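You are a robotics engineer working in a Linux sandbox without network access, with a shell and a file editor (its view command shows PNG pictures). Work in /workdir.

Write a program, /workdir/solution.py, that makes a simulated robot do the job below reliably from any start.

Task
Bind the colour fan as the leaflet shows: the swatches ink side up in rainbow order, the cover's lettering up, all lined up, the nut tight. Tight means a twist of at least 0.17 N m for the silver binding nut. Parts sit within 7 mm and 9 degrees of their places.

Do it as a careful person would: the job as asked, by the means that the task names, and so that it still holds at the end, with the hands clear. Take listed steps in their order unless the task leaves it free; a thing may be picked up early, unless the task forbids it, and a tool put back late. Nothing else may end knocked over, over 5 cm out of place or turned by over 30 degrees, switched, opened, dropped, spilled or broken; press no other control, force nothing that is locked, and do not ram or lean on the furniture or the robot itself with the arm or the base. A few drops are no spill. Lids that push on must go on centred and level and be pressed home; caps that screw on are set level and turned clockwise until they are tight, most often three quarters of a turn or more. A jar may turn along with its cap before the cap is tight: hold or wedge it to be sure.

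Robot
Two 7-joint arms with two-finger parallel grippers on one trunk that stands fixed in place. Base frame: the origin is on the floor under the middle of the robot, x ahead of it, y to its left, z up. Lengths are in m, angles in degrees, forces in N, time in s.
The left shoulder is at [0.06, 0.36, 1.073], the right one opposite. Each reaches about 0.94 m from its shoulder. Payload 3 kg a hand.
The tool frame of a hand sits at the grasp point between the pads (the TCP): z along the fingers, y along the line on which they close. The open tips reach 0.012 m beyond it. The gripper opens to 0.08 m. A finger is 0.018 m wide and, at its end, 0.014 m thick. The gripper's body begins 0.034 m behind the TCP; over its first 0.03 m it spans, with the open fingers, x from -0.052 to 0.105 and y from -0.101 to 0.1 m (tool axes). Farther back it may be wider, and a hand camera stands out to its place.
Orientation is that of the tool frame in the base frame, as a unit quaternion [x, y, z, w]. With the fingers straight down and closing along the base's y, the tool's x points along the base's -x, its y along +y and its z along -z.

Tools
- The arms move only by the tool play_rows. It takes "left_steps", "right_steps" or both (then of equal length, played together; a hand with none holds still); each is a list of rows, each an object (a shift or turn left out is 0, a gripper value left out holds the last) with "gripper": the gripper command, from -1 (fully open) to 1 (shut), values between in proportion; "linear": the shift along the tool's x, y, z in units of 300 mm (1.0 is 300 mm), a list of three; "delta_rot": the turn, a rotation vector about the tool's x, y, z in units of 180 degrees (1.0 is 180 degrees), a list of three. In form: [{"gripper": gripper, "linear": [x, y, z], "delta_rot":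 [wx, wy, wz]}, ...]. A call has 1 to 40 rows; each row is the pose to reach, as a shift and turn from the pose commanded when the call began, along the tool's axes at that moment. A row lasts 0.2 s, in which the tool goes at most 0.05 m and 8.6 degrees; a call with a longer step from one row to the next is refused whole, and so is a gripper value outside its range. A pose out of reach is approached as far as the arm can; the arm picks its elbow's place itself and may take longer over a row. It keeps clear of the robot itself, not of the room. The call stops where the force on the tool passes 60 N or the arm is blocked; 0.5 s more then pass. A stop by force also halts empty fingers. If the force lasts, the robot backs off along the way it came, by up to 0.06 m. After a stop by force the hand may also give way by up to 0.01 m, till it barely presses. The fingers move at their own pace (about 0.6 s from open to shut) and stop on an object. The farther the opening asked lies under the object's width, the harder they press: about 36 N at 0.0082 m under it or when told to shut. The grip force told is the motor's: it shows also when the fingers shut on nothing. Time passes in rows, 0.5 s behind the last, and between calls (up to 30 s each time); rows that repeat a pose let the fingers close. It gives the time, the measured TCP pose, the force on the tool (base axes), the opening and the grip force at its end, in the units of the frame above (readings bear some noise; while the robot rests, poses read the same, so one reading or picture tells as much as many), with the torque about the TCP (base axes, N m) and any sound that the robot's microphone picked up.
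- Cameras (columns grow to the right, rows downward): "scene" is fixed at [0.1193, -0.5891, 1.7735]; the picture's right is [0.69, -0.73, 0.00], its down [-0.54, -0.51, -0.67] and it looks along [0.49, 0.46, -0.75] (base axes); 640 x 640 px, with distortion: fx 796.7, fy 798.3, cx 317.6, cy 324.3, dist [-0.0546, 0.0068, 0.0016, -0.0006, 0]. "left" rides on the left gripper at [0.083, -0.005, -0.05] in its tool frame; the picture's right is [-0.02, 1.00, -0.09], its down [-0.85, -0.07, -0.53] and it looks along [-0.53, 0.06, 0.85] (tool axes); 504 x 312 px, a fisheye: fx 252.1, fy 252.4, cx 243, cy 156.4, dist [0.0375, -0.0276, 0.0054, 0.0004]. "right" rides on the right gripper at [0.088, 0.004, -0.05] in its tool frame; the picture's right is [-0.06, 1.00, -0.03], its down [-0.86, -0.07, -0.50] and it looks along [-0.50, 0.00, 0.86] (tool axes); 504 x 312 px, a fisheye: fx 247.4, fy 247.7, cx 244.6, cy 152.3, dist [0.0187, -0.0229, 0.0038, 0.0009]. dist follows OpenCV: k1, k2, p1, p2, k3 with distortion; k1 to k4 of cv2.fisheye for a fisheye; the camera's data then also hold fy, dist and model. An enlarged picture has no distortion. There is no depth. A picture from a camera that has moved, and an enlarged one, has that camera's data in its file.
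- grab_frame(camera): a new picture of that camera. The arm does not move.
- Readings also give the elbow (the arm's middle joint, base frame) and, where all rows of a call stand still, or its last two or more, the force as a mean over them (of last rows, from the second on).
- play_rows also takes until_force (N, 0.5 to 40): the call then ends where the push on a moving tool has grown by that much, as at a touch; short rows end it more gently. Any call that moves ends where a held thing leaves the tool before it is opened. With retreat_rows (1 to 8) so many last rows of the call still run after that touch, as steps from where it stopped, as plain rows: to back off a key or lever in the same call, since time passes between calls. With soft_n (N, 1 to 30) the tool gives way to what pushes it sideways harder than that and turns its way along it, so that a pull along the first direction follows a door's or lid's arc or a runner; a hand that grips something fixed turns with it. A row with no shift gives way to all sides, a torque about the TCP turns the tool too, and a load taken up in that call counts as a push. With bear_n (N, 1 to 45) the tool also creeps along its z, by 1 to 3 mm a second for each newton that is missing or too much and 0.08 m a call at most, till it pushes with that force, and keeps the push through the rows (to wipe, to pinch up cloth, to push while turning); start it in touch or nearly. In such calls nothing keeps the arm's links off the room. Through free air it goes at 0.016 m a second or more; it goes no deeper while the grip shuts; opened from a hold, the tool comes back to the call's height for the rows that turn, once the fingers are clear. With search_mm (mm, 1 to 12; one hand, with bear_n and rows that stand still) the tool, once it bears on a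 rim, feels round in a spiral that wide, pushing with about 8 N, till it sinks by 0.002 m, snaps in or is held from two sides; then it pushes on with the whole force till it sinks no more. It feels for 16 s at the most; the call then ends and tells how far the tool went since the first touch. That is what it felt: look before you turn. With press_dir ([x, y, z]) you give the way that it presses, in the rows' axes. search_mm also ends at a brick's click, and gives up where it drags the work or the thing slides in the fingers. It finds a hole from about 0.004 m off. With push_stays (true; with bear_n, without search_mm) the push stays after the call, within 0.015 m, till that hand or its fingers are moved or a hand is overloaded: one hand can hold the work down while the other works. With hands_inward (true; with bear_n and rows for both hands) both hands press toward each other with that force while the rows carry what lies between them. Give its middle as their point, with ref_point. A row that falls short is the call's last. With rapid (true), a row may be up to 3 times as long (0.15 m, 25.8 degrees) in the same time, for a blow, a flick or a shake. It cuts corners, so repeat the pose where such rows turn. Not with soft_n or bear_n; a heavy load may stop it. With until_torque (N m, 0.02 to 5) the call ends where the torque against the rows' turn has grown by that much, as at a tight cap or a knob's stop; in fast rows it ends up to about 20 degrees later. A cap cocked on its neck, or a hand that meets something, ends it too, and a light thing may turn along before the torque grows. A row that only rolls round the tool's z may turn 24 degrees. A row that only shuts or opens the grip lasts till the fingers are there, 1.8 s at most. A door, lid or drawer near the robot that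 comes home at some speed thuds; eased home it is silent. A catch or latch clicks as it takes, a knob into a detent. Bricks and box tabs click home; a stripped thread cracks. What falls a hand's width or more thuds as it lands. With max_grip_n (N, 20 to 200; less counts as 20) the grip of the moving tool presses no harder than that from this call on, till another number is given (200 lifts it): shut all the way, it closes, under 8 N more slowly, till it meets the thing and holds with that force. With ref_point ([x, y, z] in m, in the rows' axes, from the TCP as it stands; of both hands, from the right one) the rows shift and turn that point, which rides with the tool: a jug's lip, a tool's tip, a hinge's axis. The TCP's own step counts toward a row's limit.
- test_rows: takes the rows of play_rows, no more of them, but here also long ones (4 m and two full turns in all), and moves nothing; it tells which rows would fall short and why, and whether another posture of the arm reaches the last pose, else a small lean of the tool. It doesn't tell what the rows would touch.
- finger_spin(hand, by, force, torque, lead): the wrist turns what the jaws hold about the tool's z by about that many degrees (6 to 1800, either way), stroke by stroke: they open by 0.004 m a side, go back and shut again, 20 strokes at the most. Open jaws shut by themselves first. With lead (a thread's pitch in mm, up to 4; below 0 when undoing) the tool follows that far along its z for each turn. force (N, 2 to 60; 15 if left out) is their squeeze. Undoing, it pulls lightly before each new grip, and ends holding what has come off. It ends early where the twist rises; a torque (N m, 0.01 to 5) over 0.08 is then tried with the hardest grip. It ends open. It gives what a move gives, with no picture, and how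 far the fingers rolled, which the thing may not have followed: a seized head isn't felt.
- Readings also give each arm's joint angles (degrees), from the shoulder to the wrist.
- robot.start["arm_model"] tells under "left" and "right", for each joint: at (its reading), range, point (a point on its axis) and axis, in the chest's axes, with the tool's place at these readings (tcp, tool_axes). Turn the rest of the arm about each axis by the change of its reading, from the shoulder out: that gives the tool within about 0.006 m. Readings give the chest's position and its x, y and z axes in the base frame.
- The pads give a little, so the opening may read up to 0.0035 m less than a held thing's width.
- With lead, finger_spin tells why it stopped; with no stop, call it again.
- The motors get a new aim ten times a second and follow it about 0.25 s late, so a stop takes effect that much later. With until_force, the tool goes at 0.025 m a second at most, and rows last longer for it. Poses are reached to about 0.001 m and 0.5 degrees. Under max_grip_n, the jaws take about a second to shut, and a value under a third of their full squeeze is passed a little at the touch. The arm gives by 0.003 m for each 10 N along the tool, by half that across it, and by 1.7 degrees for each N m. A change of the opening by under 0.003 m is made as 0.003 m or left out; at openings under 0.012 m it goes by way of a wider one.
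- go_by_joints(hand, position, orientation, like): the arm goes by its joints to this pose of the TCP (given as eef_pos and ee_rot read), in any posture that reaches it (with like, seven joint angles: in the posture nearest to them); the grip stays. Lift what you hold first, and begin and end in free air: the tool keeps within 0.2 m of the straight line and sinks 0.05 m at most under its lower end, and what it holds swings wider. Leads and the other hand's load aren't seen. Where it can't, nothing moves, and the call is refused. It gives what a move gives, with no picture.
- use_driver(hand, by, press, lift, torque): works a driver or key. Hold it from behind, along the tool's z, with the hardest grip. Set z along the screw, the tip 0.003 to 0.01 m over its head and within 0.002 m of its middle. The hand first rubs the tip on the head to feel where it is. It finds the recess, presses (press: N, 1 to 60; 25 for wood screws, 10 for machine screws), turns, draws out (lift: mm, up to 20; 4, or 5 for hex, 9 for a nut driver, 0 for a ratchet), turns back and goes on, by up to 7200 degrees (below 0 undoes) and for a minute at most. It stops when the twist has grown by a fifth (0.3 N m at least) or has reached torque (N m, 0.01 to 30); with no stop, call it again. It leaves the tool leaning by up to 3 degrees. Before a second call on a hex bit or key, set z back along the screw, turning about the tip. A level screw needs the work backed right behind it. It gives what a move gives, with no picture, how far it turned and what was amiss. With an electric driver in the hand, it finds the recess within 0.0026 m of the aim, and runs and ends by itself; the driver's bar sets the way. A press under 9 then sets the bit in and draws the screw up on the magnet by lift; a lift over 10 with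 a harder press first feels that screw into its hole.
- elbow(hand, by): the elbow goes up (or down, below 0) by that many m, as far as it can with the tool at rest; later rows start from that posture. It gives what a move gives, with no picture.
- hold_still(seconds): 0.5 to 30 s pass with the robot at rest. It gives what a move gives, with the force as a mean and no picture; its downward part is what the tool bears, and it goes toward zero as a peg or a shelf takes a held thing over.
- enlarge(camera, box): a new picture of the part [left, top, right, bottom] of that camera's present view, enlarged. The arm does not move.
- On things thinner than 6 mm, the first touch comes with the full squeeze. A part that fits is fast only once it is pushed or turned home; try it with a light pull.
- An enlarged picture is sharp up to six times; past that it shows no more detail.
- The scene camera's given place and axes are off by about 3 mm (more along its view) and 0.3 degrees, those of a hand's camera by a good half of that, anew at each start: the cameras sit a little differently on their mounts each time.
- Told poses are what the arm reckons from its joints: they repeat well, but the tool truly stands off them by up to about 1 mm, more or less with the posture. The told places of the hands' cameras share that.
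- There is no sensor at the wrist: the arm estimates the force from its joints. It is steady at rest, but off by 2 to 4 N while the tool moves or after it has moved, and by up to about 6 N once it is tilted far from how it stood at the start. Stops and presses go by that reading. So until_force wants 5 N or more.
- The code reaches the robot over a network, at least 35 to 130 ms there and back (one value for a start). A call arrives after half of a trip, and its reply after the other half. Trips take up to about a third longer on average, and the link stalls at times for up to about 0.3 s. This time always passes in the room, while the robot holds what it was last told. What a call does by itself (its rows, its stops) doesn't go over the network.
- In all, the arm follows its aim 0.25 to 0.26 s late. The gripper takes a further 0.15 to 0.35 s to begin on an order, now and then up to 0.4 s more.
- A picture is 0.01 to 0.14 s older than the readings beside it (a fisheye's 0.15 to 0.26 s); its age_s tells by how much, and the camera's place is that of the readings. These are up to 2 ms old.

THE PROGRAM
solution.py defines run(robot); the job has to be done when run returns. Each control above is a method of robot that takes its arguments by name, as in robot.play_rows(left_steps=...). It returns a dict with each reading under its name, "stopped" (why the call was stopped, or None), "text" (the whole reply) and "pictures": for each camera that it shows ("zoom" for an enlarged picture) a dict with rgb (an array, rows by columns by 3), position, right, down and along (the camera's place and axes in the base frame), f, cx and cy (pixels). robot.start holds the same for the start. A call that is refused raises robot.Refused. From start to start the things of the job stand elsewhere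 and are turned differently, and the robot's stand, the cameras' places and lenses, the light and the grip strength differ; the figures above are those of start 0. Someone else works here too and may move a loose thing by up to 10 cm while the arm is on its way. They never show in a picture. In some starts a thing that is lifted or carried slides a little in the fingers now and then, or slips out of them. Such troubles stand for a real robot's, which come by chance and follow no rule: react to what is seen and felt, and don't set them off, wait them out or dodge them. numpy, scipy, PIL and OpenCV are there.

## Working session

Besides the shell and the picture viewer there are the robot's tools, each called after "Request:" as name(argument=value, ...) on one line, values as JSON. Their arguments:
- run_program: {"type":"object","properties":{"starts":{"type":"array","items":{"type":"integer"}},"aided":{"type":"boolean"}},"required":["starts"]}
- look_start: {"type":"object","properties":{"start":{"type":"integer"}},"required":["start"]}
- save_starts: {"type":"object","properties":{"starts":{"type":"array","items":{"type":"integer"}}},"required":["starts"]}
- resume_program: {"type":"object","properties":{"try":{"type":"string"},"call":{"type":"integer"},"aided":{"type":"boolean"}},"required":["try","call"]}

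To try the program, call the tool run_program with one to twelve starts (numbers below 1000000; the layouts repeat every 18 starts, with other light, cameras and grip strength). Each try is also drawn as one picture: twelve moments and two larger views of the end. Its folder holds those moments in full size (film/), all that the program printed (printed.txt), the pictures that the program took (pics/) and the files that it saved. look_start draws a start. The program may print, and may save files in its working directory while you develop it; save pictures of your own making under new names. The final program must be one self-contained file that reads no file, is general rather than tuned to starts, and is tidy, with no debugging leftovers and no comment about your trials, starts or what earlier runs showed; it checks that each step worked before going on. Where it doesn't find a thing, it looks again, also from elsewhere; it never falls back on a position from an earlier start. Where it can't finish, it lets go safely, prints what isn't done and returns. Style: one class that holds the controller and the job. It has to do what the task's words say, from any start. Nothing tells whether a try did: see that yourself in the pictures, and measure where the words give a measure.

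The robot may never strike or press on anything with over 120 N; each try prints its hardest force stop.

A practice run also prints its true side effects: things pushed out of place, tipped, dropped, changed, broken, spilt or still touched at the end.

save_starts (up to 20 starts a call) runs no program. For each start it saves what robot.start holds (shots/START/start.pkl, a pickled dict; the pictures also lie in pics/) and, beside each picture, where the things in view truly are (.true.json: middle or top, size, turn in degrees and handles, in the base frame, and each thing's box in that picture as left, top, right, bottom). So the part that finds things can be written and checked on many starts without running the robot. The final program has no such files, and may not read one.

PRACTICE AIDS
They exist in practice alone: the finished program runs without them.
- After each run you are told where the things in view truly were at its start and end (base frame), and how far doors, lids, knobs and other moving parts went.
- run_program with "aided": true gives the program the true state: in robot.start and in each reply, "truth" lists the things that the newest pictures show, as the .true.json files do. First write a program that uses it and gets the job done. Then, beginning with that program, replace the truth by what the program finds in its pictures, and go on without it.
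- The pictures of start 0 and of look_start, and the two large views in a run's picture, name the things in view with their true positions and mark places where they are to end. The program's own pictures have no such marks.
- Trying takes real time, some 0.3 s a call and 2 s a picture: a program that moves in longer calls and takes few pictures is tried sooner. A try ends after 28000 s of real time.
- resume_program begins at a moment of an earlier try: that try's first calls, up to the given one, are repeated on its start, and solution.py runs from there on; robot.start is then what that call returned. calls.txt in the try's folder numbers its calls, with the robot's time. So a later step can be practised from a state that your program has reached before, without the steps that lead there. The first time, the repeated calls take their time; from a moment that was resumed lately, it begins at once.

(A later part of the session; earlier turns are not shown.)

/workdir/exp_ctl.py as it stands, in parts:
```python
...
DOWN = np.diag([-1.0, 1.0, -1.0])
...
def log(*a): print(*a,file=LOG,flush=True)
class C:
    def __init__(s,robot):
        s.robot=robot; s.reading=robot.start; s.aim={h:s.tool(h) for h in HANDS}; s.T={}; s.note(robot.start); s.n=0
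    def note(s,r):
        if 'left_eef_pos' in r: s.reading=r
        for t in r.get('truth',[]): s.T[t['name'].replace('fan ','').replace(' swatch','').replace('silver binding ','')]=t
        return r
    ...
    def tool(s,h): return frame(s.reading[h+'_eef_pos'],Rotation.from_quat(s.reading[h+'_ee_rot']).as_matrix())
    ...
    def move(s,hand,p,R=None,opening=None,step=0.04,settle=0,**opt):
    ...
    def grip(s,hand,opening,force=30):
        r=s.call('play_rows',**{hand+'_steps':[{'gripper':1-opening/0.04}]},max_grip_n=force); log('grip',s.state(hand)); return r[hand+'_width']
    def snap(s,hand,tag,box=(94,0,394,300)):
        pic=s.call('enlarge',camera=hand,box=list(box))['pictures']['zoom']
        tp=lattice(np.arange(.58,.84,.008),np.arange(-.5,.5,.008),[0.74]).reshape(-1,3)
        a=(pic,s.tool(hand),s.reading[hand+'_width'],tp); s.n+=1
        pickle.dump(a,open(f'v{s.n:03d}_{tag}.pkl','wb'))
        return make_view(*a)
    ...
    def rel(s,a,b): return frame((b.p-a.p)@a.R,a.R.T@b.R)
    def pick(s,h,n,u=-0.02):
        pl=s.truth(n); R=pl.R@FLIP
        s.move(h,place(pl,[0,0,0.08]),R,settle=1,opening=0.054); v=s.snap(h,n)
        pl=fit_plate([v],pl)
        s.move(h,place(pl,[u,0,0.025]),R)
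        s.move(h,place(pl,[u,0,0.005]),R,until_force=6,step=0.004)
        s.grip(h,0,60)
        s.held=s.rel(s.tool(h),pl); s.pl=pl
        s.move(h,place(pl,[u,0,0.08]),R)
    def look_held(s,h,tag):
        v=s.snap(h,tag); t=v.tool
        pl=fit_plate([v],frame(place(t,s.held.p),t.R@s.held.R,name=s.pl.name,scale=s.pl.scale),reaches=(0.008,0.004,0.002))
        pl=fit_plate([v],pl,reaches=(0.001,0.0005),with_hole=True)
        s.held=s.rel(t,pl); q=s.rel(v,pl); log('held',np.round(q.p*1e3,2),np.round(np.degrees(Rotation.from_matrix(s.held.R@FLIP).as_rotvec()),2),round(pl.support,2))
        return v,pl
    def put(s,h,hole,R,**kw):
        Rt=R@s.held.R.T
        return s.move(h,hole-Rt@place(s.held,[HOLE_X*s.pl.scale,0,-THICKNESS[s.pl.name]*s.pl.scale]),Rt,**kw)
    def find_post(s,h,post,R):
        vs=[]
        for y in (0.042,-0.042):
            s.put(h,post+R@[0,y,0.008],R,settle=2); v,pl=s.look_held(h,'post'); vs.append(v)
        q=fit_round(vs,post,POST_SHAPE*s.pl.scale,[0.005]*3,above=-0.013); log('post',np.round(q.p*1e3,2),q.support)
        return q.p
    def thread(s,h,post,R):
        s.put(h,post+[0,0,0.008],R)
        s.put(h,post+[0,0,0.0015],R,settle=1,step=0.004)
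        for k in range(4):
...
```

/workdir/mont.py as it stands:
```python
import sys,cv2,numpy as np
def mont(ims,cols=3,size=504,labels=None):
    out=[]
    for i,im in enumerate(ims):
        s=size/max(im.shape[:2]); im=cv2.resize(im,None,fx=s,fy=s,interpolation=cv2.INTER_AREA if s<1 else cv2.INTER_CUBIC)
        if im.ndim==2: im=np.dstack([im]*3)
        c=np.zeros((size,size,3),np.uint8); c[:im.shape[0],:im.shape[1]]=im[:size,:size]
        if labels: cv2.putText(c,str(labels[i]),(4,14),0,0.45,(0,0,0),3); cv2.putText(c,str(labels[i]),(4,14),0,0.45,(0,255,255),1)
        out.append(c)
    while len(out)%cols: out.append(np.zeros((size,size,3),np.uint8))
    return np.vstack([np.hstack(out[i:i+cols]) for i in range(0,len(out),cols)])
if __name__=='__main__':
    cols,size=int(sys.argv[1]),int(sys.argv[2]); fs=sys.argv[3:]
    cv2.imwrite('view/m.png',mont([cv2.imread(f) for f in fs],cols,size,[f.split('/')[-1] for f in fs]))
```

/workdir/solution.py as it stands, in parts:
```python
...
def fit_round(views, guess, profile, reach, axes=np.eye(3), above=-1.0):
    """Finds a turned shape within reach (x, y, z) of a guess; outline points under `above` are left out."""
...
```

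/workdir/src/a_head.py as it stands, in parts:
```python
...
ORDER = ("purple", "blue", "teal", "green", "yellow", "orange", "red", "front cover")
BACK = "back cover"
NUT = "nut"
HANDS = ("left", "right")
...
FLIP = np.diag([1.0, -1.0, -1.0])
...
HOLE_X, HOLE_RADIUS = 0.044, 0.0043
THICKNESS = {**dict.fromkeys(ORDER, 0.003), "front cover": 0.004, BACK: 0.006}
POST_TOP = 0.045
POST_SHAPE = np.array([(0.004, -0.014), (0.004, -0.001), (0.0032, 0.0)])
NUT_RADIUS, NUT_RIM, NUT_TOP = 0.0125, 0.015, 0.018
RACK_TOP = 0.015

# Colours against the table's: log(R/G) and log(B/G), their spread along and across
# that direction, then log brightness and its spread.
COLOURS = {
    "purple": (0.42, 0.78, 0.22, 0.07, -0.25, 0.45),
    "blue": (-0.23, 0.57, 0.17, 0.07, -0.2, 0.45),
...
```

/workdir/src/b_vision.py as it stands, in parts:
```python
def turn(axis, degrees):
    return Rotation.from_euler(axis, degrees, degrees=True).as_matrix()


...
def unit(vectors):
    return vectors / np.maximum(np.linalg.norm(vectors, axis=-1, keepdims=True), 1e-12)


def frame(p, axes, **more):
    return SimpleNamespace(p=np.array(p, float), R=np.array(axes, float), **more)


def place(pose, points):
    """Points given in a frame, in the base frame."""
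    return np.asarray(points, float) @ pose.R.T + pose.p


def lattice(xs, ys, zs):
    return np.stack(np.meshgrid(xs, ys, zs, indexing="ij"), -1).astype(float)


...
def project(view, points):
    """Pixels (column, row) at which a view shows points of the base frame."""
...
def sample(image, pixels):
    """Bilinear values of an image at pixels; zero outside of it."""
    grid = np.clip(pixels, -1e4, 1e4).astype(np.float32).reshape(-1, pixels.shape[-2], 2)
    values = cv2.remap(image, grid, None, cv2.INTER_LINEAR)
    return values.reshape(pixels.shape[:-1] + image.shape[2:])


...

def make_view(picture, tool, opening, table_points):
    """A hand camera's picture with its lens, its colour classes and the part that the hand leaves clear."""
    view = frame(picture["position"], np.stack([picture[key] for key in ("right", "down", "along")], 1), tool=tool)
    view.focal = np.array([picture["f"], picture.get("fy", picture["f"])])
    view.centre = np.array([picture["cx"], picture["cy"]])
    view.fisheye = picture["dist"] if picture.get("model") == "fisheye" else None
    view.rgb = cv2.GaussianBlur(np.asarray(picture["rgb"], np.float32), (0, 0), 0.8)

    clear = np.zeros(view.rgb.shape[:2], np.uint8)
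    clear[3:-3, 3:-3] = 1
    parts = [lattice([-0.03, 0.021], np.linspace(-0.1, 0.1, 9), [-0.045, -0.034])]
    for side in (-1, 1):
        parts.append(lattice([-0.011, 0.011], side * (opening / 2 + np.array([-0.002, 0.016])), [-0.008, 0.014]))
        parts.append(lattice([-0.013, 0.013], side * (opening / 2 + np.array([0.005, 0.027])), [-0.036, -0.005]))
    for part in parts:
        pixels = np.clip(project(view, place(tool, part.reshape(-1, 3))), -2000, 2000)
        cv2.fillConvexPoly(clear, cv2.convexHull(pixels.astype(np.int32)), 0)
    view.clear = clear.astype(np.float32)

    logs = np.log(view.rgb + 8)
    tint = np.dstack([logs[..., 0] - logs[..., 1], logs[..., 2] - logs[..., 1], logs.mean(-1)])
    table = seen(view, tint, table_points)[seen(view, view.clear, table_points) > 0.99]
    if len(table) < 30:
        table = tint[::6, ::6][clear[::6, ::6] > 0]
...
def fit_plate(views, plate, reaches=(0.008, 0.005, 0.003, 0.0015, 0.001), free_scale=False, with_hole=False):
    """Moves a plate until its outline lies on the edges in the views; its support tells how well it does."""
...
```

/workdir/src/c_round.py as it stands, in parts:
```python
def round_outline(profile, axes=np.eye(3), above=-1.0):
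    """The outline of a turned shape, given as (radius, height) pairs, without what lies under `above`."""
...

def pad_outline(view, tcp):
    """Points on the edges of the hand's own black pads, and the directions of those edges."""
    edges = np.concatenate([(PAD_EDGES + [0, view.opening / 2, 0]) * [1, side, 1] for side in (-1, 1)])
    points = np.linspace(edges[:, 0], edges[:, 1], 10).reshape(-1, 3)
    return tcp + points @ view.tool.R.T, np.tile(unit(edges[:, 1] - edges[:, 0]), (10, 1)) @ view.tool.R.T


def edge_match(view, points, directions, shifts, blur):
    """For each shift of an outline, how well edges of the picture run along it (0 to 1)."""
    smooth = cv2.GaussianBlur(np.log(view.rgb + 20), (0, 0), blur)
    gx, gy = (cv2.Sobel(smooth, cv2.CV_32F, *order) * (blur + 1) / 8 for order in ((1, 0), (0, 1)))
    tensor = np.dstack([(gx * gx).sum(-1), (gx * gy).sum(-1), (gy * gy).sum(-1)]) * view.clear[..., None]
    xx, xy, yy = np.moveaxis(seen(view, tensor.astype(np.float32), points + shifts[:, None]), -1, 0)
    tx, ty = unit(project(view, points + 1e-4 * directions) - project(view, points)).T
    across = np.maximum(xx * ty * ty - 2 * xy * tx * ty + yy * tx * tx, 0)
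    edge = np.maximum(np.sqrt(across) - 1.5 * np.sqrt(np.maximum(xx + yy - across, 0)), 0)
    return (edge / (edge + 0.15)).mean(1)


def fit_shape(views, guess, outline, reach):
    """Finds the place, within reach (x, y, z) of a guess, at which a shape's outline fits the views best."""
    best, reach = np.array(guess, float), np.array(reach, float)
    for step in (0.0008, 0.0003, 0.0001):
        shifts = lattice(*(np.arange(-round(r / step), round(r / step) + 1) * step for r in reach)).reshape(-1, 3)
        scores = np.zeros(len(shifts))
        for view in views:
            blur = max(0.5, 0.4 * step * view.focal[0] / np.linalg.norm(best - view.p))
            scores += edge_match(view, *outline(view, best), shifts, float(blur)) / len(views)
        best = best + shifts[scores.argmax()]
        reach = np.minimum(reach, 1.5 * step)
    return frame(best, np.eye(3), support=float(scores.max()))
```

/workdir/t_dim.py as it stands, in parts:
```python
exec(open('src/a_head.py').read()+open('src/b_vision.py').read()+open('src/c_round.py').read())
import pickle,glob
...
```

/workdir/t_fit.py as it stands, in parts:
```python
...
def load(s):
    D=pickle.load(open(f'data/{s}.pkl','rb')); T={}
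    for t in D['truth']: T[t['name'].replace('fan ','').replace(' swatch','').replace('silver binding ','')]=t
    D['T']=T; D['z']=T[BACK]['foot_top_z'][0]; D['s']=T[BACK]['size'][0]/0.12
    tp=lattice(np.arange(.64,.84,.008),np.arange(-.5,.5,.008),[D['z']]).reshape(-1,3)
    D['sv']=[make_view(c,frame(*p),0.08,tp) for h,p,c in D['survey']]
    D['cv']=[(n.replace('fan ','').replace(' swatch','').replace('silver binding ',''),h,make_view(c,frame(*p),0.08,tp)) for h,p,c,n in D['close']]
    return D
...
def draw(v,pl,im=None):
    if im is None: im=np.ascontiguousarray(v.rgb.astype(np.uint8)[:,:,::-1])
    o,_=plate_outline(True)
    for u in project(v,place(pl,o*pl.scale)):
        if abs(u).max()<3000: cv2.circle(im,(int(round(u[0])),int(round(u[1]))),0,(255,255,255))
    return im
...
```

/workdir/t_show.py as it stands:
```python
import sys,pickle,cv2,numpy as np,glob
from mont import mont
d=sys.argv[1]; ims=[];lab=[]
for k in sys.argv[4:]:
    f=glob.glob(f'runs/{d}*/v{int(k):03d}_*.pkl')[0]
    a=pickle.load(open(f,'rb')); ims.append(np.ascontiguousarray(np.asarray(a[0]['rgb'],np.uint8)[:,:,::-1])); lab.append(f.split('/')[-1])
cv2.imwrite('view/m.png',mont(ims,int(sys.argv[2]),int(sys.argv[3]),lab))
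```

```bash
cd /workdir && python3 - <<'EOF'
import re
s=open('src/a_head.py').read()
s=s.replace("RACK_TOP = 0.015\n","""RACK_TOP = 0.015

# Edges of a black finger pad that its hand's camera sees, in the tool frame with the jaws shut.
PAD_EDGES = np.array([[(0.009, 0.0095, -0.003), (0.009, 0.0095, 0.008)],
                      [(0.009, 0.001, 0.0097), (0.009, 0.008, 0.0097)]])
""")
open('src/a_head.py','w').write(s)
s=open('src/b_vision.py').read()
s=s.replace("def make_view(picture, tool, opening, table_points):","def make_view(picture, tool, opening, table_points, load=None):")
s=s.replace("""1), tool=tool)
""","""1), tool=tool, opening=opening)
""")
s=s.replace("""    for part in parts:
        pixels""","""    if load is not None:
        parts.append(load)
    for part in parts:
        pixels""")
open('src/b_vision.py','w').write(s)
s=open('exp_ctl.py').read()
s=s.replace("""s.note(robot.start); s.n=0
""","""s.note(robot.start); s.n=0; s.off={h:np.zeros(3) for h in HANDS}; s.mount={}
    def calib(s,h):
        v=s.snap(h,'cal'); v.clear=np.ones_like(v.clear)
        q=fit_shape([v],v.tool.p,pad_outline,[0.0056]*3); s.off[h]=s.off[h]+(q.p-v.tool.p)@v.tool.R; log('calib',h,s.off[h],q.support)
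""")
s=s.replace("def snap(s,hand,tag,box=(94,0,394,300)):","def snap(s,hand,tag,box=(94,0,394,300),load=None):")
s=s.replace("""        a=(pic,s.tool(hand),s.reading[hand+'_width'],tp); s.n+=1
""","""        cam=frame(pic['position'],np.stack([pic[k] for k in ('right','down','along')],1))
        if hand not in s.mount: s.mount[hand]=s.rel(cam,s.tool(hand))
        m=s.mount[hand]; tool=frame(place(cam,m.p),cam.R@m.R); pic=dict(pic,position=cam.p-tool.R@s.off[hand])
        a=(pic,tool,s.reading[hand+'_width'],tp,load); s.n+=1; s.last=a
""")
s=s.replace("def pick(s,h,n,u=-0.02):","def pick(s,h,n,u=-0.005):").replace("opening=0.054","opening=0.048")
s=s.replace("""    def find_post(s,h,post,R):""","""    def find_post(s,h,post,R,top,under):""")
s=s.replace("""v,pl=s.look_held(h,'post'); vs.append(v)
        q=fit_round(vs,post,POST_SHAPE*s.pl.scale,[0.005]*3,above=-0.013); log('post',np.round(q.p*1e3,2),q.support)
        return q.p""","""v,pl=s.look_held(h,'post')
            vs.append(make_view(*s.last[:4],place(s.held,lattice([-.063,.063],[-.022,.022],[0,-.003]).reshape(-1,3)*pl.scale)))
        sc=pl.scale; g=frame([*(post-R@[HOLE_X*sc,0,0])[:2],top],R,name=under,scale=sc)
        g=fit_plate(vs,g); p0=place(g,[HOLE_X*sc,0,0])+[0,0,post[2]-top]
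        q=fit_shape(vs,p0,round_outline(POST_SHAPE*sc,above=-0.013),[0.001]*3); log('post',np.round(p0*1e3,2),round(g.support,2),np.round((q.p-p0)*1e3,2),round(q.support,2))
        return np.array([*(q.p if q.support>0.5 else p0)[:2],post[2]])""")
open('exp_ctl.py','w').write(s)
EOF
cat src/a_head.py src/b_vision.py src/c_round.py exp_ctl.py > solution.py && cat >> solution.py <<'EOF'
def run(robot):
    c=C(robot); zt=c.T[BACK]['foot_top_z'][0]
    park={'left':[0.6,0.4,0.95],'right':[0.6,-0.4,0.95]}
    for h in HANDS: c.move(h,park[h],DOWN,opening=0.06,settle=3); c.calib(h)
    c.pick('right',BACK,u=-0.02)
    c.look_held('right','back')
    sc=c.pl.scale
    R=turn('z',180); post=np.array([0.61,-0.04,zt])
    c.put('right',post+[0,0,0.06],R)
    c.put('right',post+[0,0,0.01],R)
    c.put('right',post+[0,0,0.0],R,until_force=6,step=0.003)
    c.grip('right',0.054)
    c.move('right',c.aim['right'].p+[0,0,0.08])
    post[2]=zt+POST_TOP*sc
    top=zt+0.006*sc
    last='right'; under=BACK
    for n in ORDER:
        h='left' if c.T[n]['centre'][1]>0 else 'right'
        if h!=last: c.move(last,park[last],DOWN)
        last=h
        c.pick(h,n)
        c.put(h,post+[0,0,0.04],R)
        for k in range(3):
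            post=c.find_post(h,post,R,top,under)
            e=c.thread(h,post,R)
            if e[2]>0.004: break
        c.move(h,[*c.aim[h].p[:2],max(top+0.003*sc+0.006,zt+0.013)],until_force=6,step=0.004)
        c.grip(h,0.054)
        top+=THICKNESS[n]*sc; under=n
        c.move(h,c.aim[h].p+[0,0,0.08])
    c.move(last,park[last],DOWN)
    log(post,top,c.T[NUT])
EOF
```

```text
(no output)
```

Request:
run_program(starts=[0], aided=true)

```text
start 0: the program ran to its end; ended at 257 s after 222 calls; force stops 0; side effects: sf green was dropped, not set down; picture: runs/012_start0/film.png
truly, at the start (base frame, m): fan back cover middle [0.602, -0.249, 0.761], turned 33.0 degrees; purple swatch middle [0.76, -0.17, 0.753], turned -4.0 degrees; blue swatch middle [0.731, -0.387, 0.753], turned 177.0 degrees; teal swatch middle [0.747, -0.247, 0.753], turned 177.0 degrees; green swatch middle [0.751, 0.374, 0.753], turned -164.0 degrees; yellow swatch middle [0.74, 0.298, 0.753], turned -3.0 degrees; orange swatch middle [0.734, 0.154, 0.753], turned -11.0 degrees; red swatch middle [0.737, -0.312, 0.753], turned 170.0 degrees; fan front cover middle [0.739, 0.225, 0.753], turned -1.0 degrees; silver binding nut middle [0.721, 0.056, 0.747], turned -83.0 degrees; drying rack middle [0.747, 0.262, 0.744], turned -93.0 degrees
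truly, at the end (base frame, m): fan back cover middle [0.656, -0.034, 0.761], turned 0.0 degrees; purple swatch middle [0.654, -0.047, 0.748], turned -17.0 degrees; blue swatch middle [0.656, -0.026, 0.751], turned 10.0 degrees; teal swatch middle [0.655, -0.024, 0.754], turned 12.0 degrees; green swatch middle [0.674, 0.079, 0.75], turned -45.0 degrees; yellow swatch middle [0.656, -0.031, 0.757], turned 3.0 degrees; orange swatch middle [0.656, -0.032, 0.76], turned 2.0 degrees; red swatch middle [0.657, -0.034, 0.763], turned 1.0 degrees; fan front cover middle [0.656, -0.035, 0.767], turned 0.0 degrees; silver binding nut middle [0.721, 0.056, 0.747], turned -83.0 degrees; drying rack middle [0.749, -0.279, 0.744], turned -96.0 degrees; drying rack middle [0.747, 0.261, 0.744], turned -93.0 degrees
```

```bash
cd /workdir && grep -n -E "^(calib|post|RESULT)" runs/012_start0/log.txt | cut -c1-150; tail -1 runs/012_start0/log.txt; tail -3 runs/012_start0/calls.txt
```

```text
2:calib left [ 0.00617621  0.00392671 -0.00510833] 0.7948241785518645
4:calib right [-0.00149993  0.00219996  0.00079972] 0.851011901987194
26:post [608.39 -39.9  787.02] 0.87 [ 0.  -0.1 -2.1] 0.44
43:RESULT [1.07 1.03 4.23] None [-0.1, -1.3, -1.3]
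57:post [603.19 -26.54 787.66] 0.92 [-0.2 -0.7 -2.1] 0.34
74:RESULT [-1.64  0.97  9.59] None [-1.1, -3.2, -0.7]
88:post [609.43 -30.   787.21] 0.91 [-1.3 -0.6 -2.1] 0.49
105:RESULT [0.48 0.55 4.75] None [-0.9, -1.1, -1.1]
120:post [612.66 -32.18 782.84] 0.97 [-0.1  0.4 -2.1] 0.44
127:RESULT [-0.29  0.32  6.7 ] None [1.4, -0.8, 0.6]
141:post [612.66 -32.18 784.5 ] 0.0 [ 0.5  2.1 -2.1] 0.3
148:RESULT [0.17 0.2  5.2 ] None [-0.2, -0.7, 3.3]
162:post [618.68 -44.08 795.71] 0.34 [-1.7  0.8  1.2] 0.04
179:RESULT [ 0.37  1.01 -0.26] stopped in row 7 (left hand): the force on the tool changed by as much as was asked; the commanded pose now lies on the
184:post [614.52 -33.01 779.49] 0.67 [ 0.3  0.7 -0.8] 0.41
191:RESULT [1.31 1.   4.15] None [1.9, -0.7, 0.8]
206:post [609.24 -30.72 784.23] 0.98 [ 0.3  0.5 -0.2] 0.48
223:RESULT [-0.85  2.33  7.68] None [-0.3, -2.6, -0.2]
238:post [616.08 -36.27 779.45] 0.96 [-0.6  1.2 -0.1] 0.45
254:RESULT [0.21 0.36 5.21] None [0.6, -1.5, 1.6]
[ 0.61608278 -0.03627069  0.7845    ] 0.7700333333333343 {'name': 'silver binding nut', 'centre': [0.721, 0.056, 0.747], 'size': [0.026, 0.026, 0.019], 'yaw': -83.0, 'tilt': 0, 'foot_top_z': [0.738, 0.756]}
220 253.3 s play_rows
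221 254.3 s play_rows
222 257.3 s play_rows
```

```bash
cd /workdir && sed -n '20,46p' runs/012_start0/log.txt | cut -c1-170; python3 t_show.py 012 4 380 6 7 8 9 31 32 33 34
```

```text
move right p [ 0.7656 -0.1693  0.8332] e [-0.2 -0.3  0.1] yaw -4.0 F [-0.6, -1.0, 0.5] M [0.26, -0.14, -0.03] w 0.0403 g 36.2 t 27.5 None 
move right p [ 0.6604 -0.0408  0.8321] e [ 0.3 -0.9 -0.2] yaw 0.2 F [-0.6, -2.1, -0.4] M [0.14, -0.2, -0.05] w 0.0403 g 36.4 t 29.1 None 
move right p [ 0.66   -0.0817  0.8005] e [-0.1  0.2  0.2] yaw 0.3 F [-0.8, -1.3, -2.2] M [0.12, -0.17, -0.06] w 0.0403 g 36.4 t 30.5 None 
held [ 1.67 46.2  88.5 ] [-0.03 -0.32  0.22] 0.99
move right p [0.66   0.0022 0.7993] e [-0.3  0.3 -0.1] yaw 0.1 F [-0.2, -2.3, -1.0] M [0.05, -0.09, -0.2] w 0.0403 g 35.8 t 32.2 None 
held [ 1.65 46.21 88.5 ] [-0.38 -0.31  0.23] 0.98
post [608.39 -39.9  787.02] 0.87 [ 0.  -0.1 -2.1] 0.44
move right p [ 0.6584 -0.0394  0.7993] e [-0.3  0.5 -0.1] yaw 0.1 F [0.5, 0.1, 0.2] M [0.04, 0.22, -0.17] w 0.0403 g 35.9 t 33.4 None 
move right p [ 0.6587 -0.0402  0.7931] e [ 0.  -0.3  0.2] yaw 0.1 F [-0.3, -0.7, -1.5] M [0.11, -0.16, -0.04] w 0.0403 g 36.1 t 34.6 None 
held [ 1.65 46.23 88.44] [-0.29 -0.32  0.22] 0.97
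err [ 0.14  0.73 -2.65]
move right p [ 0.6587 -0.0398  0.7917] e [-0.1 -0.3  0.6] yaw 0.0 F [0.0, -1.1, -2.1] M [0.05, -0.03, -0.11] w 0.0403 g 36.3 t 35.7 None 
held [ 1.66 46.23 88.43] [-0.24 -0.33  0.21] 0.95
err [ 0.2   0.16 -1.73]
move right p [ 0.6587 -0.0397  0.79  ] e [-0.2 -0.2 -0.1] yaw -0.1 F [-1.4, -1.3, -0.1] M [-0.02, -0.19, 0.02] w 0.0401 g 35.7 t 36.9 None 
held [ 1.66 46.24 88.45] [-0.31 -0.35  0.19] 0.96
err [ 0.33  0.14 -0.81]
move right p [ 0.6588 -0.0397  0.7892] e [-0.3 -0.2 -0.3] yaw -0.1 F [-0.8, -2.6, -0.6] M [0.2, -0.08, -0.19] w 0.0401 g 35.9 t 38.0 None 
held [ 1.67 46.25 88.45] [-0.26 -0.34  0.2 ] 0.97
err [ 0.38 -0.04 -0.83]
move right p [ 0.6592 -0.0398  0.7891] e [-0.1 -0.2  0.3] yaw -0.2 F [0.4, -1.2, -1.5] M [0.08, 0.09, -0.14] w 0.0401 g 36.4 t 39.1 None 
move right p [ 0.6578 -0.0405  0.7811] e [-1.4 -0.9  0.2] yaw -0.5 F [-0.1, -1.3, -1.3] M [0.15, -0.06, 0.08] w 0.0401 g 36.0 t 41.2 None 
held [ 1.66 46.23 88.53] [-0.23 -0.3   0.19] 0.86
RESULT [1.07 1.03 4.23] None [-0.1, -1.3, -1.3]
move right p [ 0.6562 -0.0422  0.7637] e [-2.6 -2.3 10.4] yaw -0.6 F [-0.9, -0.9, -0.6] M [0.05, -0.12, 0.01] w 0.0401 g 35.8 t 43.3 stopped in row 7 (right hand): the fo
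grip right p [ 0.6565 -0.0423  0.7645] e [ 0.3 -0.1  0.8] yaw -0.6 F [0.2, -2.1, 1.0] M [0.1, -0.05, -0.27] w 0.054 g 0.0 t 44.3 None 
move right p [ 0.6563 -0.043   0.8433] e [ 0.1 -0.8 -0.4] yaw -0.5 F [-0.4, -2.2, -0.5] M [0.26, -0.11, -0.24] w 0.0541 g 0.0 t 45.2 None 
```

View /workdir/view/m.png

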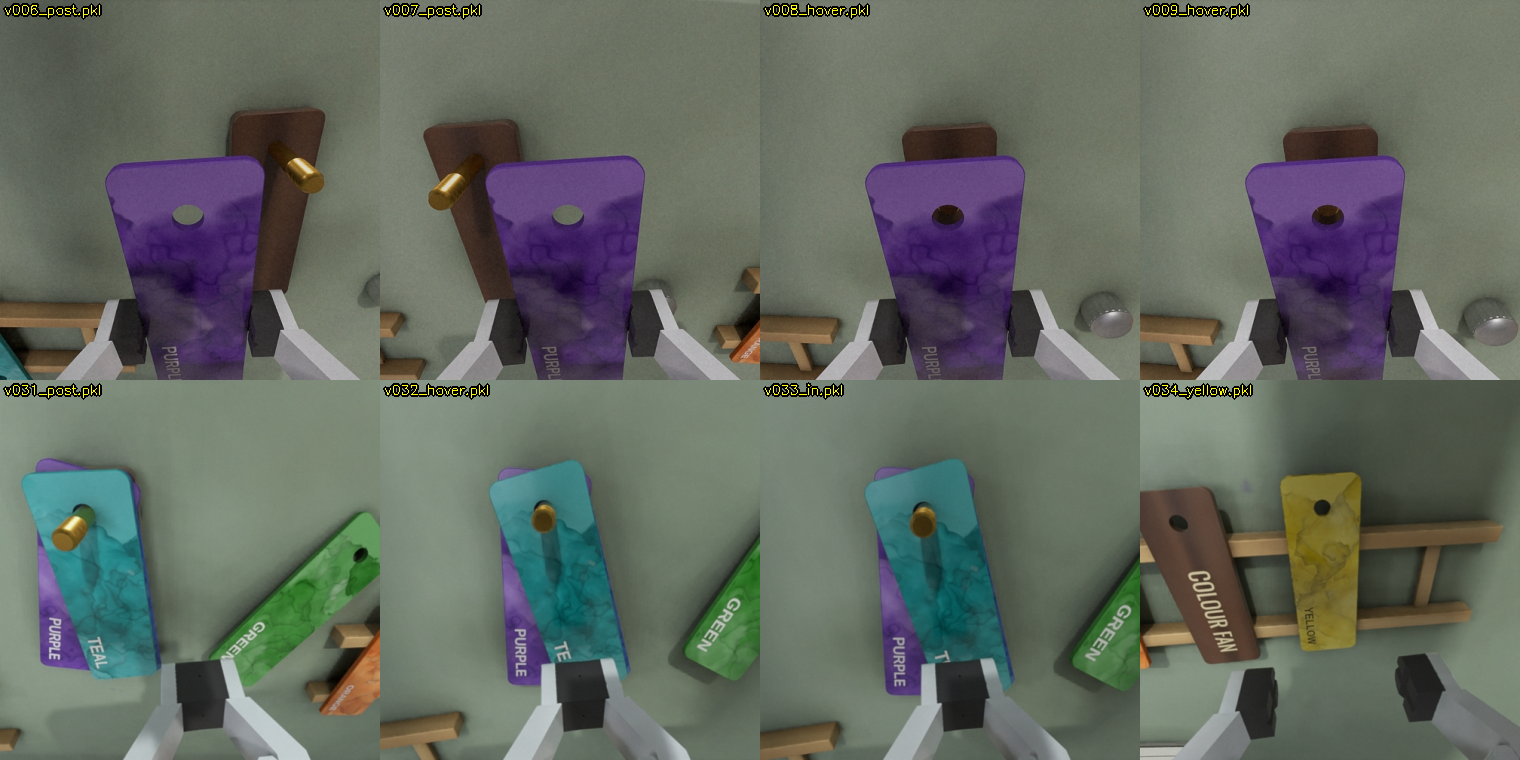

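```bash
cd /workdir && python3 - <<'EOF'
s=open('src/c_round.py').read()
a=s.index("def pad_outline"); b=s.index("def fit_shape")
s=s[:a]+'''def pad_outline(view, tcp):
    """Points on the edges of the hand's own black pads, and the directions of those edges."""
    edges = PAD_EDGES + [0, view.opening / 2, 0]
    edges = np.concatenate([edges, edges[:, ::-1] * [1, -1, 1]])
    points = np.linspace(edges[:, 0], edges[:, 1], 10).reshape(-1, 3)
    return tcp + points @ view.tool.R.T, np.tile(unit(edges[:, 1] - edges[:, 0]), (10, 1)) @ view.tool.R.T


def edge_match(view, points, directions, shifts, blur, dark):
    """For each shift of an outline, how well edges of the picture run along it (0 to 1)."""
    smooth = cv2.GaussianBlur(np.log(view.rgb + 20), (0, 0), blur)
    pixels = project(view, points + shifts[:, None])
    gx, gy = (sample(cv2.Sobel(smooth, cv2.CV_32F, *order) * view.clear[..., None], pixels) * (blur + 1) / 8
              for order in ((1, 0), (0, 1)))
    tx, ty = unit(project(view, points + 1e-4 * directions) - project(view, points)).T[..., None]
    across = np.maximum(gy * tx - gx * ty, 0 if dark else -np.inf)
    edge = np.maximum(np.linalg.norm(across, axis=-1) - 1.5 * np.linalg.norm(gx * tx + gy * ty, axis=-1), 0)
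    return (edge / (edge + 0.15)).mean(1)


'''+s[b:]
s=s.replace("def fit_shape(views, guess, outline, reach):","def fit_shape(views, guess, outline, reach, dark=False):").replace("shifts, float(blur)) /","shifts, float(blur), dark) /")
open('src/c_round.py','w').write(s)
s=open('src/a_head.py').read()
s=s.replace("[(0.009, 0.001, 0.0097), (0.009, 0.008, 0.0097)]","[(0.009, 0.008, 0.0097), (0.009, 0.001, 0.0097)]")
open('src/a_head.py','w').write(s)
s=open('exp_ctl.py').read()
s=s.replace("[0.0056]*3)","[0.0056]*3,True)").replace("cam=frame(pic['position'],np.stack([pic[k] for k in ('right','down','along')],1))","cam=frame(pic['position'],Rotation.from_matrix(np.stack([pic[k] for k in ('right','down','along')],1)).as_matrix())")
s=s.replace("pic=dict(pic,position=","pic=dict(pic,right=cam.R[:,0],down=cam.R[:,1],along=cam.R[:,2],position=")
open('exp_ctl.py','w').write(s)
s=open('solution.py').read(); open('run_stack.py','w').write(s[s.index('def run(robot)'):])
EOF
cat > t_pad2.py <<'EOF'
from t_fit import *
import glob
exec(open('src/c_round.py').read())
for k in (1,2,3,34):
    a=pickle.load(open(glob.glob(f'runs/012*/v{k:03d}_*.pkl')[0],'rb')); v=make_view(*a); v.clear=np.ones_like(v.clear)
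    q=fit_shape([v],v.tool.p,pad_outline,[0.0056]*3,True); print(k,a[2],np.round((q.p-v.tool.p)@v.tool.R*1e3,2),round(q.support,2))
print({k:v for k,v in a[0].items() if k!='rgb'})
EOF
python3 t_pad2.py; cat src/a_head.py src/b_vision.py src/c_round.py exp_ctl.py run_stack.py > solution.py
```

```text
1 0.06 [ 1.49  1.81 -1.4 ] 0.67
2 0.06 [-1.5  2.2  0.8] 0.85
3 0.0481 [-0.28  0.06  0.1 ] 0.83
34 0.0477 [-4.73 -2.05  3.78] 0.82
{'position': array([0.66313746, 0.29314431, 0.87987222]), 'right': array([0.0777, 0.9933, 0.0851]), 'down': array([ 0.8468, -0.1108,  0.5202]), 'along': array([ 0.5263,  0.0317, -0.8497]), 'f': 321.8, 'cx': 249.6, 'cy': 265.8, 'age_s': 0.188}
```

Request:
run_program(starts=[0], aided=true)

```text
start 0: the program ran to its end; ended at 283 s after 257 calls; force stops 0; side effects: none; picture: runs/013_start0/film.png
truly, at the start (base frame, m): fan back cover middle [0.602, -0.249, 0.761], turned 33.0 degrees; purple swatch middle [0.76, -0.17, 0.753], turned -4.0 degrees; blue swatch middle [0.731, -0.387, 0.753], turned 177.0 degrees; teal swatch middle [0.747, -0.247, 0.753], turned 177.0 degrees; green swatch middle [0.751, 0.374, 0.753], turned -164.0 degrees; yellow swatch middle [0.74, 0.298, 0.753], turned -3.0 degrees; orange swatch middle [0.734, 0.154, 0.753], turned -11.0 degrees; red swatch middle [0.737, -0.312, 0.753], turned 170.0 degrees; fan front cover middle [0.739, 0.225, 0.753], turned -1.0 degrees; silver binding nut middle [0.721, 0.056, 0.747], turned -83.0 degrees; drying rack middle [0.747, 0.262, 0.744], turned -93.0 degrees
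truly, at the end (base frame, m): fan back cover middle [0.66, -0.02, 0.761], turned 15.0 degrees; purple swatch middle [0.659, -0.02, 0.748], turned 15.0 degrees; blue swatch middle [0.66, -0.023, 0.751], turned 10.0 degrees; teal swatch middle [0.698, -0.15, 0.739], turned 84.0 degrees; green swatch middle [0.655, -0.068, 0.739], turned 11.0 degrees; yellow swatch middle [0.653, -0.067, 0.747], turned 11.0 degrees; orange swatch middle [0.656, -0.06, 0.751], turned 5.0 degrees; red swatch middle [0.655, -0.059, 0.755], turned 1.0 degrees; fan front cover middle [0.655, -0.061, 0.758], turned 0.0 degrees; silver binding nut middle [0.721, 0.056, 0.747], turned -83.0 degrees; drying rack middle [0.749, -0.279, 0.744], turned -96.0 degrees; drying rack middle [0.749, 0.26, 0.744], turned -93.0 degrees
```

```bash
cd /workdir && grep -n -E "^(calib|post|RESULT)" runs/013_start0/log.txt | cut -c1-150; grep -c stopped runs/013_start0/log.txt; tail -1 runs/013_start0/log.txt; tail -1 runs/013_start0/calls.txt
```

```text
2:calib left [ 0.00148918  0.00180616 -0.00140361] 0.6706242923403678
4:calib right [-0.0015  0.0022  0.0008] 0.8503971434863397
26:post [610.13 -40.15 786.95] 0.86 [-0.1  0.1 -2.1] 0.39
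43:RESULT [-0.3  -0.04  6.69] None [0.7, -2.5, 0.4]
57:post [610.6  -39.82 786.76] 0.86 [-0.5  0.5 -2.1] 0.39
74:RESULT [-0.54 -0.93  1.05] stopped in row 8 (right hand): the force on the tool changed by as much as was asked; the commanded pose now lies on the
79:post [610.5  -47.85 787.68] 0.91 [-0.2 -0.4 -1.8] 0.34
86:RESULT [ 0.14 -0.02  6.08] None [-0.9, -2.0, -1.8]
100:post [611.26 -43.18 786.14] 0.94 [ 0.7  0.3 -2.1] 0.51
117:RESULT [0.28 0.18 6.22] None [-0.5, -1.4, -0.1]
132:post [611.96 -42.88 784.5 ] 0.0 [0.  1.7 1.3] 0.18
142:RESULT [-0.22  0.09  1.22] stopped in row 8 (left hand): the force on the tool changed by as much as was asked; the commanded pose now lies on the
147:post [611.96 -42.88 784.5 ] 0.0 [ 0.1  1.7 -0.3] 0.18
164:RESULT [ 0.91 -0.09  1.41] stopped in row 7 (left hand): the force on the tool changed by as much as was asked; the commanded pose now lies on the
169:post [611.96 -42.88 784.5 ] 0.0 [-0.1  1.2  0.8] 0.18
185:RESULT [-0.31  0.07  1.09] stopped in row 8 (left hand): the force on the tool changed by as much as was asked; the commanded pose now lies on the
199:post [608.32 -62.32 781.1 ] 0.39 [0.8 1.5 0.5] 0.01
215:RESULT [ 0.11 -0.28  6.73] None [-0.3, -2.1, 0.7]
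229:post [608.01 -73.77 774.32] 0.97 [-0.5  1.4  0.5] 0.03
239:RESULT [-0.33 -0.14  6.11] None [0.9, -0.2, 0.3]
254:post [609.41 -64.44 779.41] 0.6 [0.4 0.1 1.1] 0.08
271:RESULT [0.29 0.37 6.7 ] None [-1.5, -2.1, -0.2]
286:post [609.56 -59.49 777.73] 0.6 [ 0.6 -0.8  0.8] 0.06
303:RESULT [-0.22  0.36  6.7 ] None [1.2, -1.6, 1.4]
15
[ 0.60956073 -0.05949228  0.7845    ] 0.7700333333333345 {'name': 'silver binding nut', 'centre': [0.721, 0.056, 0.747], 'size': [0.026, 0.026, 0.019], 'yaw': -83.0, 'tilt': 0, 'foot_top_z': [0.738, 0.756]}
257 282.9 s play_rows
```

```bash
cd /workdir && sed -n '6,9p;16,46p;72,76p' runs/013_start0/log.txt | cut -c1-150 | sed 's/M \[[^]]*\]//'; python3 t_show.py 013 4 380 14 15 16 20 21 22 26 27
```

```text
move right p [ 0.6183 -0.2384  0.7709] e [ 0.3 -0.2 -0.3] yaw 33.0 F [-1.0, -1.6, -0.7]  w 0.0481 g 0.0 t 9.0 None 
move right p [ 0.6176 -0.238   0.7514] e [-0.5  0.1  0.2] yaw 33.0 F [-1.2, -0.7, -1.3]  w 0.0481 g 0.1 t 10.6 None 
grip right p [ 0.6176 -0.2383  0.7515] e [-0.3 -0.2  0.2] yaw 33.0 F [-0.7, -1.1, -1.2]  w 0.0403 g 36.3 t 12.3 None 
move right p [ 0.6175 -0.2387  0.8256] e [-0.5 -0.2 -0.6] yaw 33.0 F [-0.3, -2.2, -0.8]  w 0.0403 g 36.1 t 13.3 None 
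move right p [ 0.7598 -0.1704  0.8343] e [-0.2 -0.4 -0.2] yaw -3.9 F [0.0, -0.7, -1.2]  w 0.0483 g 0.0 t 21.9 None 
move right p [ 0.7661 -0.1693  0.7785] e [-0.  -0.2  0.3] yaw -3.9 F [-0.5, -0.8, 0.9]  w 0.0483 g 0.0 t 23.0 None 
move right p [ 0.7659 -0.1689  0.7582] e [-0.2  0.2 -0. ] yaw -3.9 F [-0.6, -1.4, -0.6]  w 0.0483 g 0.1 t 24.8 None 
grip right p [ 0.766  -0.169   0.7583] e [-0.   0.   0.1] yaw -3.9 F [-0.5, -1.3, -0.6]  w 0.0403 g 36.1 t 25.9 None 
move right p [ 0.7659 -0.1688  0.8328] e [-0.4  0.3 -0.4] yaw -3.9 F [-0.7, -1.9, -0.4]  w 0.0403 g 36.2 t 26.9 None 
move right p [ 0.6603 -0.0399  0.8329] e [-0.1  0.   0.2] yaw 0.5 F [-0.3, -1.4, -0.2]  w 0.0403 g 36.2 t 28.6 None 
move right p [ 0.6602 -0.0822  0.8004] e [-0.2 -0.3 -0.3] yaw 0.5 F [-0.6, -2.2, -1.4]  w 0.0403 g 36.0 t 30.1 None 
held [ 1.56 45.26 88.54] [0.1  0.03 0.35] 0.99
move right p [0.6611 0.0024 0.8004] e [0.1 0.4 0.5] yaw 0.5 F [-1.2, -1.1, -1.1]  w 0.0403 g 35.7 t 31.8 None 
held [ 1.57 45.24 88.56] [-0.03  0.07  0.37] 0.99
post [610.13 -40.15 786.95] 0.86 [-0.1  0.1 -2.1] 0.39
move right p [ 0.6614 -0.0398  0.7999] e [ 0.2  0.3 -0.1] yaw 0.5 F [-0.4, -1.5, -1.8]  w 0.0403 g 35.9 t 32.9 None 
move right p [ 0.6613 -0.0403  0.7939] e [ 0.1 -0.2  0.4] yaw 0.5 F [0.2, -2.3, -1.0]  w 0.0403 g 36.1 t 34.1 None 
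held [ 1.56 45.24 88.49] [-0.01  0.05  0.34] 0.96
err [-0.2   0.26 -0.25]
move right p [ 0.6614 -0.0403  0.7938] e [ 0.3 -0.3  0.4] yaw 0.5 F [0.1, -2.3, -0.8]  w 0.0403 g 36.1 t 35.2 None 
held [ 1.56 45.24 88.5 ] [-0.02  0.06  0.35] 0.96
err [-0.2   0.26 -0.24]
move right p [ 0.6614 -0.0402  0.7927] e [ 0.4 -0.3 -0.7] yaw 0.5 F [0.2, -2.2, -0.5]  w 0.0403 g 36.3 t 36.3 None 
held [ 1.56 45.24 88.5 ] [-0.02  0.06  0.35] 0.96
err [-0.19  0.25  0.66]
move right p [ 0.6606 -0.0395  0.7938] e [-0.4  0.3  0.2] yaw 0.5 F [-0.6, -2.1, -1.1]  w 0.0403 g 35.9 t 37.4 None 
held [ 1.55 45.24 88.49] [-0.04  0.05  0.35] 0.96
err [ 0.5  -0.44 -0.35]
move right p [ 0.6615 -0.0405  0.7938] e [ 0.3 -0.5  0.4] yaw 0.5 F [-1.3, -1.0, -1.6]  w 0.0403 g 36.1 t 38.4 None 
move right p [ 0.6612 -0.04    0.7854] e [-0.1  0.2 -0.1] yaw 0.5 F [0.7, -2.5, 0.4]  w 0.0403 g 36.1 t 40.6 None 
held [ 1.57 45.24 88.53] [0.07 0.06 0.34] 0.85
RESULT [-0.3  -0.04  6.69] None [0.7, -2.5, 0.4]
move right p [ 0.6615 -0.0397  0.7591] e [0.2 0.4 5.8] yaw 0.5 F [-0.8, -2.0, -0.5]  w 0.0403 g 35.9 t 43.2 stopped in row 9 (rig
grip right p [ 0.6614 -0.0397  0.759 ] e [-0.1  0.  -0.1] yaw 0.5 F [-0.7, -1.7, -1.3]  w 0.0543 g 0.1 t 44.2 None 
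move right p [ 0.6618 -0.0401  0.8389] e [ 0.3 -0.4 -0.2] yaw 0.5 F [-0.7, -1.9, -1.3]  w 0.0543 g 0.0 t 45.2 None 
move right p [ 0.6629 -0.039   0.7903] e [0.2 0.4 4.9] yaw 0.3 F [-1.2, -1.0, 0.7]  w 0.0403 g 35.9 t 72.3 stopped in row 8 (righ
held [ 1.48 44.54 87.97] [0.06 0.09 0.05] 0.95
RESULT [-0.54 -0.93  1.05] stopped in row 8 (right hand): the force on the tool changed by as much as was asked; the commanded pose now lies on the ro
move right p [ 0.6621 -0.0825  0.7991] e [-0.4 -0.7 -0.7] yaw -0.1 F [-1.3, -1.4, -1.2]  w 0.0403 g 36.1 t 73.8 None 
held [ 1.49 44.56 88.01] [0.1  0.04 0.06] 0.96
```

View /workdir/view/m.png

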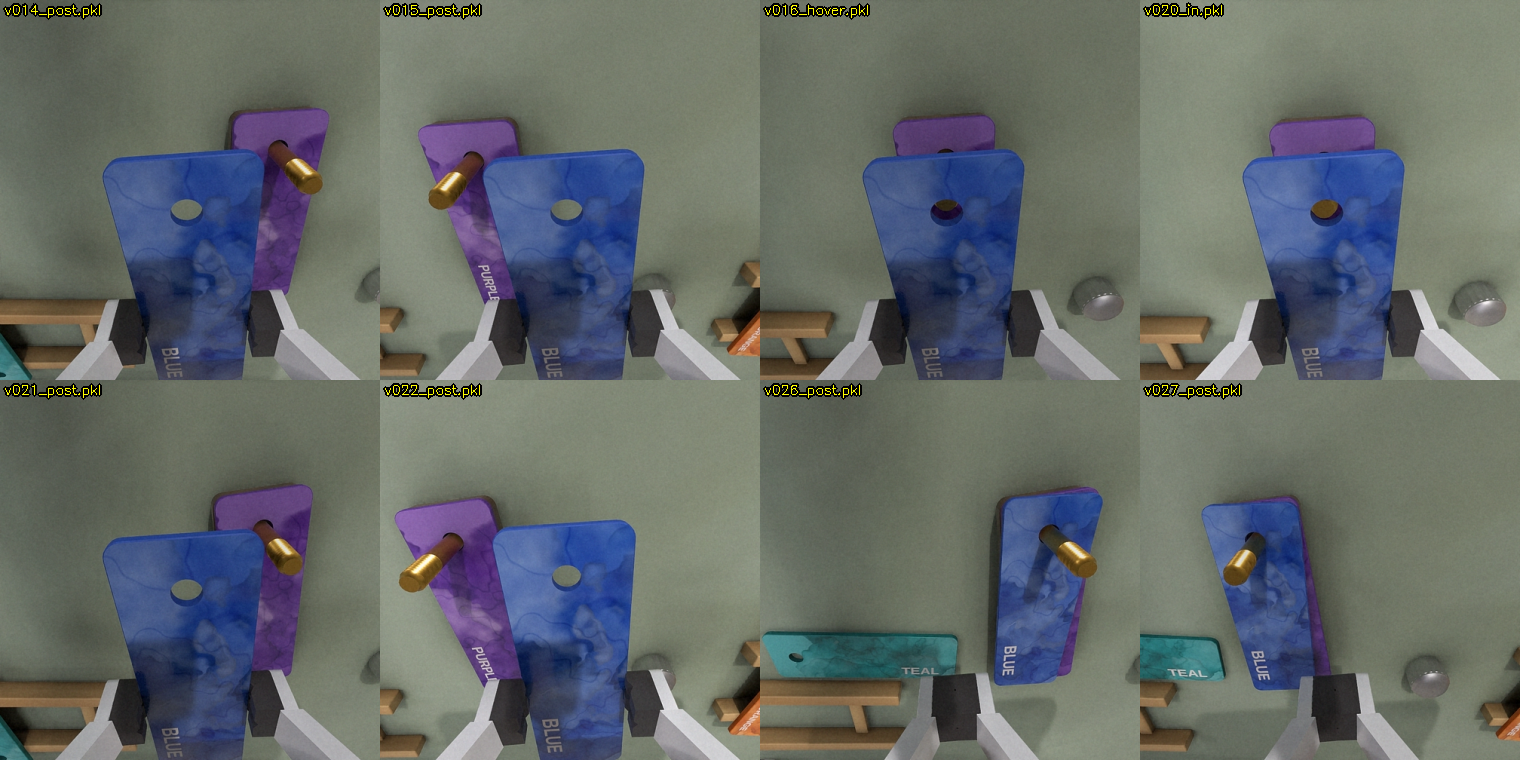

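```bash
cd /workdir && sed -n '90,97p' runs/013_start0/log.txt | cut -c1-330 | sed 's/M \[[^]]*\]//'; echo; sed -n '110,116p' runs/012_start0/log.txt | cut -c1-330 | sed 's/M \[[^]]*\]//'; cat > t_post.py <<'EOF'
from t_fit import *
import glob
exec(open('src/c_round.py').read())
def V(r,k,n,u=-0.005):
    a=pickle.load(open(glob.glob(f'runs/{r}*/v{k:03d}_*.pkl')[0],'rb')); v=make_view(*a)
    pl=fit_plate([v],frame(place(v.tool,[-u,0,0.005]),v.tool.R@FLIP,name=n,scale=1.033))
    return make_view(*a[:4],(place(pl,lattice([-.063,.063],[-.022,.022],[0,-.003]).reshape(-1,3)*pl.scale)-v.tool.p)@v.tool.R)
vs=[V('013',k,'blue') for k in (14,15)]
g=fit_plate(vs,frame([0.655,-0.04,0.7473],turn('z',180),name='purple',scale=1.033)); print(g)
q=fit_shape(vs,[0.61,-0.04,0.784],round_outline(POST_SHAPE*1.033,above=-0.013),[0.003]*3); print(q)
cv2.imwrite('view/m.png',mont([draw(v,g)[100:420,100:460] for v in vs],2,700))
EOF
python3 t_post.py
```

```text
move right p [ 0.7461 -0.247   0.8343] e [-0.9  0.  -0.2] yaw 176.9 F [-1.7, -1.3, -2.0]  w 0.0481 g 0.0 t 90.1 None 
move right p [ 0.7409 -0.2458  0.7781] e [-0.2  0.1 -0.2] yaw 176.9 F [-1.3, -2.4, -0.7]  w 0.0481 g 0.0 t 91.2 None 
move right p [ 0.7408 -0.2464  0.7582] e [-0.4 -0.6 -0.1] yaw 176.9 F [-0.3, -1.9, -0.4]  w 0.0481 g 0.0 t 92.8 None 
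grip right p [ 0.7407 -0.2464  0.7581] e [-0.4 -0.4 -0.2] yaw 176.9 F [-0.3, -2.1, -0.5]  w 0.0403 g 35.5 t 94.5 None 
move right p [ 0.7403 -0.2465  0.8328] e [-0.5 -0.6 -0.5] yaw 176.8 F [-0.7, -2.9, -1.6]  w 0.0403 g 35.7 t 95.4 None 
move right p [ 0.693  -0.126   0.8324] e [ 31.6 -78.7   0. ] yaw 69.6 F [-0.6, -3.2, -0.5]  w 0.0226 g 0.0 t 98.7 stopped in row 14 (right hand): the held thing left the tool; the commanded pose is now the measured one stopped in row 14 (right hand):the held thing left the tool; the commanded pose is now th
move right p [ 0.6611 -0.0894  0.8004] e [-0.3 -0.1  0. ] yaw 0.3 F [-0.7, -1.5, -1.5]  w 0.0 g 25.8 t 101.5 None 
held [ 5.17 44.59 89.51] [-0.78 -0.49  1.77] 0.01

move left p [0.7506 0.3747 0.8341] e [-0.4  0.7 -0.4] yaw -163.9 F [1.0, -1.6, -0.8]  w 0.0481 g 0.0 t 116.8 None 
move left p [0.7404 0.374  0.7745] e [0.5 0.2 0.2] yaw -163.8 F [0.8, -0.6, 0.4]  w 0.0481 g 0.0 t 117.9 None 
move left p [0.7412 0.3743 0.7629] e [1.2 0.5 8.6] yaw -163.8 F [1.3, -0.7, 0.2]  w 0.0481 g 0.0 t 119.7 stopped in row 6 (left hand): the force on the tool changed by as much as was asked; the commanded pose now lies on the row's line, as far along as the tool got stopped in row 6 (left hand):the force on the 
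grip left p [0.7401 0.3743 0.763 ] e [-1.1  0.   0.1] yaw -163.7 F [0.9, -0.3, 0.4]  w 0.0401 g 35.8 t 121.4 None 
move left p [0.7385 0.374  0.8286] e [-1.1  0.4 -0.7] yaw -163.7 F [0.7, -0.7, -1.4]  w 0.0401 g 36.1 t 122.4 None 
move left p [0.6759 0.0499 0.8387] e [16.3 80.4 -2.6] yaw -32.2 F [1.1, -1.6, 0.4]  w 0.0 g 28.5 t 126.4 stopped in row 17 (left hand): the held thing left the tool; the commanded pose is now the measured one stopped in row 17 (left hand):the held thing left the tool; the commanded pose is now the measured on
move left p [ 0.6592 -0.0727  0.8093] e [-0.4 -0.2  0. ] yaw 0.5 F [-0.6, 0.2, 0.4]  w 0.0 g 28.1 t 128.2 None 
namespace(p=array([ 0.65604382, -0.03962618,  0.74944577]), R=array([[-0.99998623,  0.00441449,  0.00283745],
       [-0.0044215 , -0.99998718, -0.00246763],
       [ 0.00282652, -0.00248014,  0.99999293]]), name='purple', scale=np.float64(1.032999999991882), support=0.8724272847175598)
namespace(p=array([ 0.6109, -0.0402,  0.7832]), R=array([[1., 0., 0.],
       [0., 1., 0.],
       [0., 0., 1.]]), support=0.6505423824491066)
```

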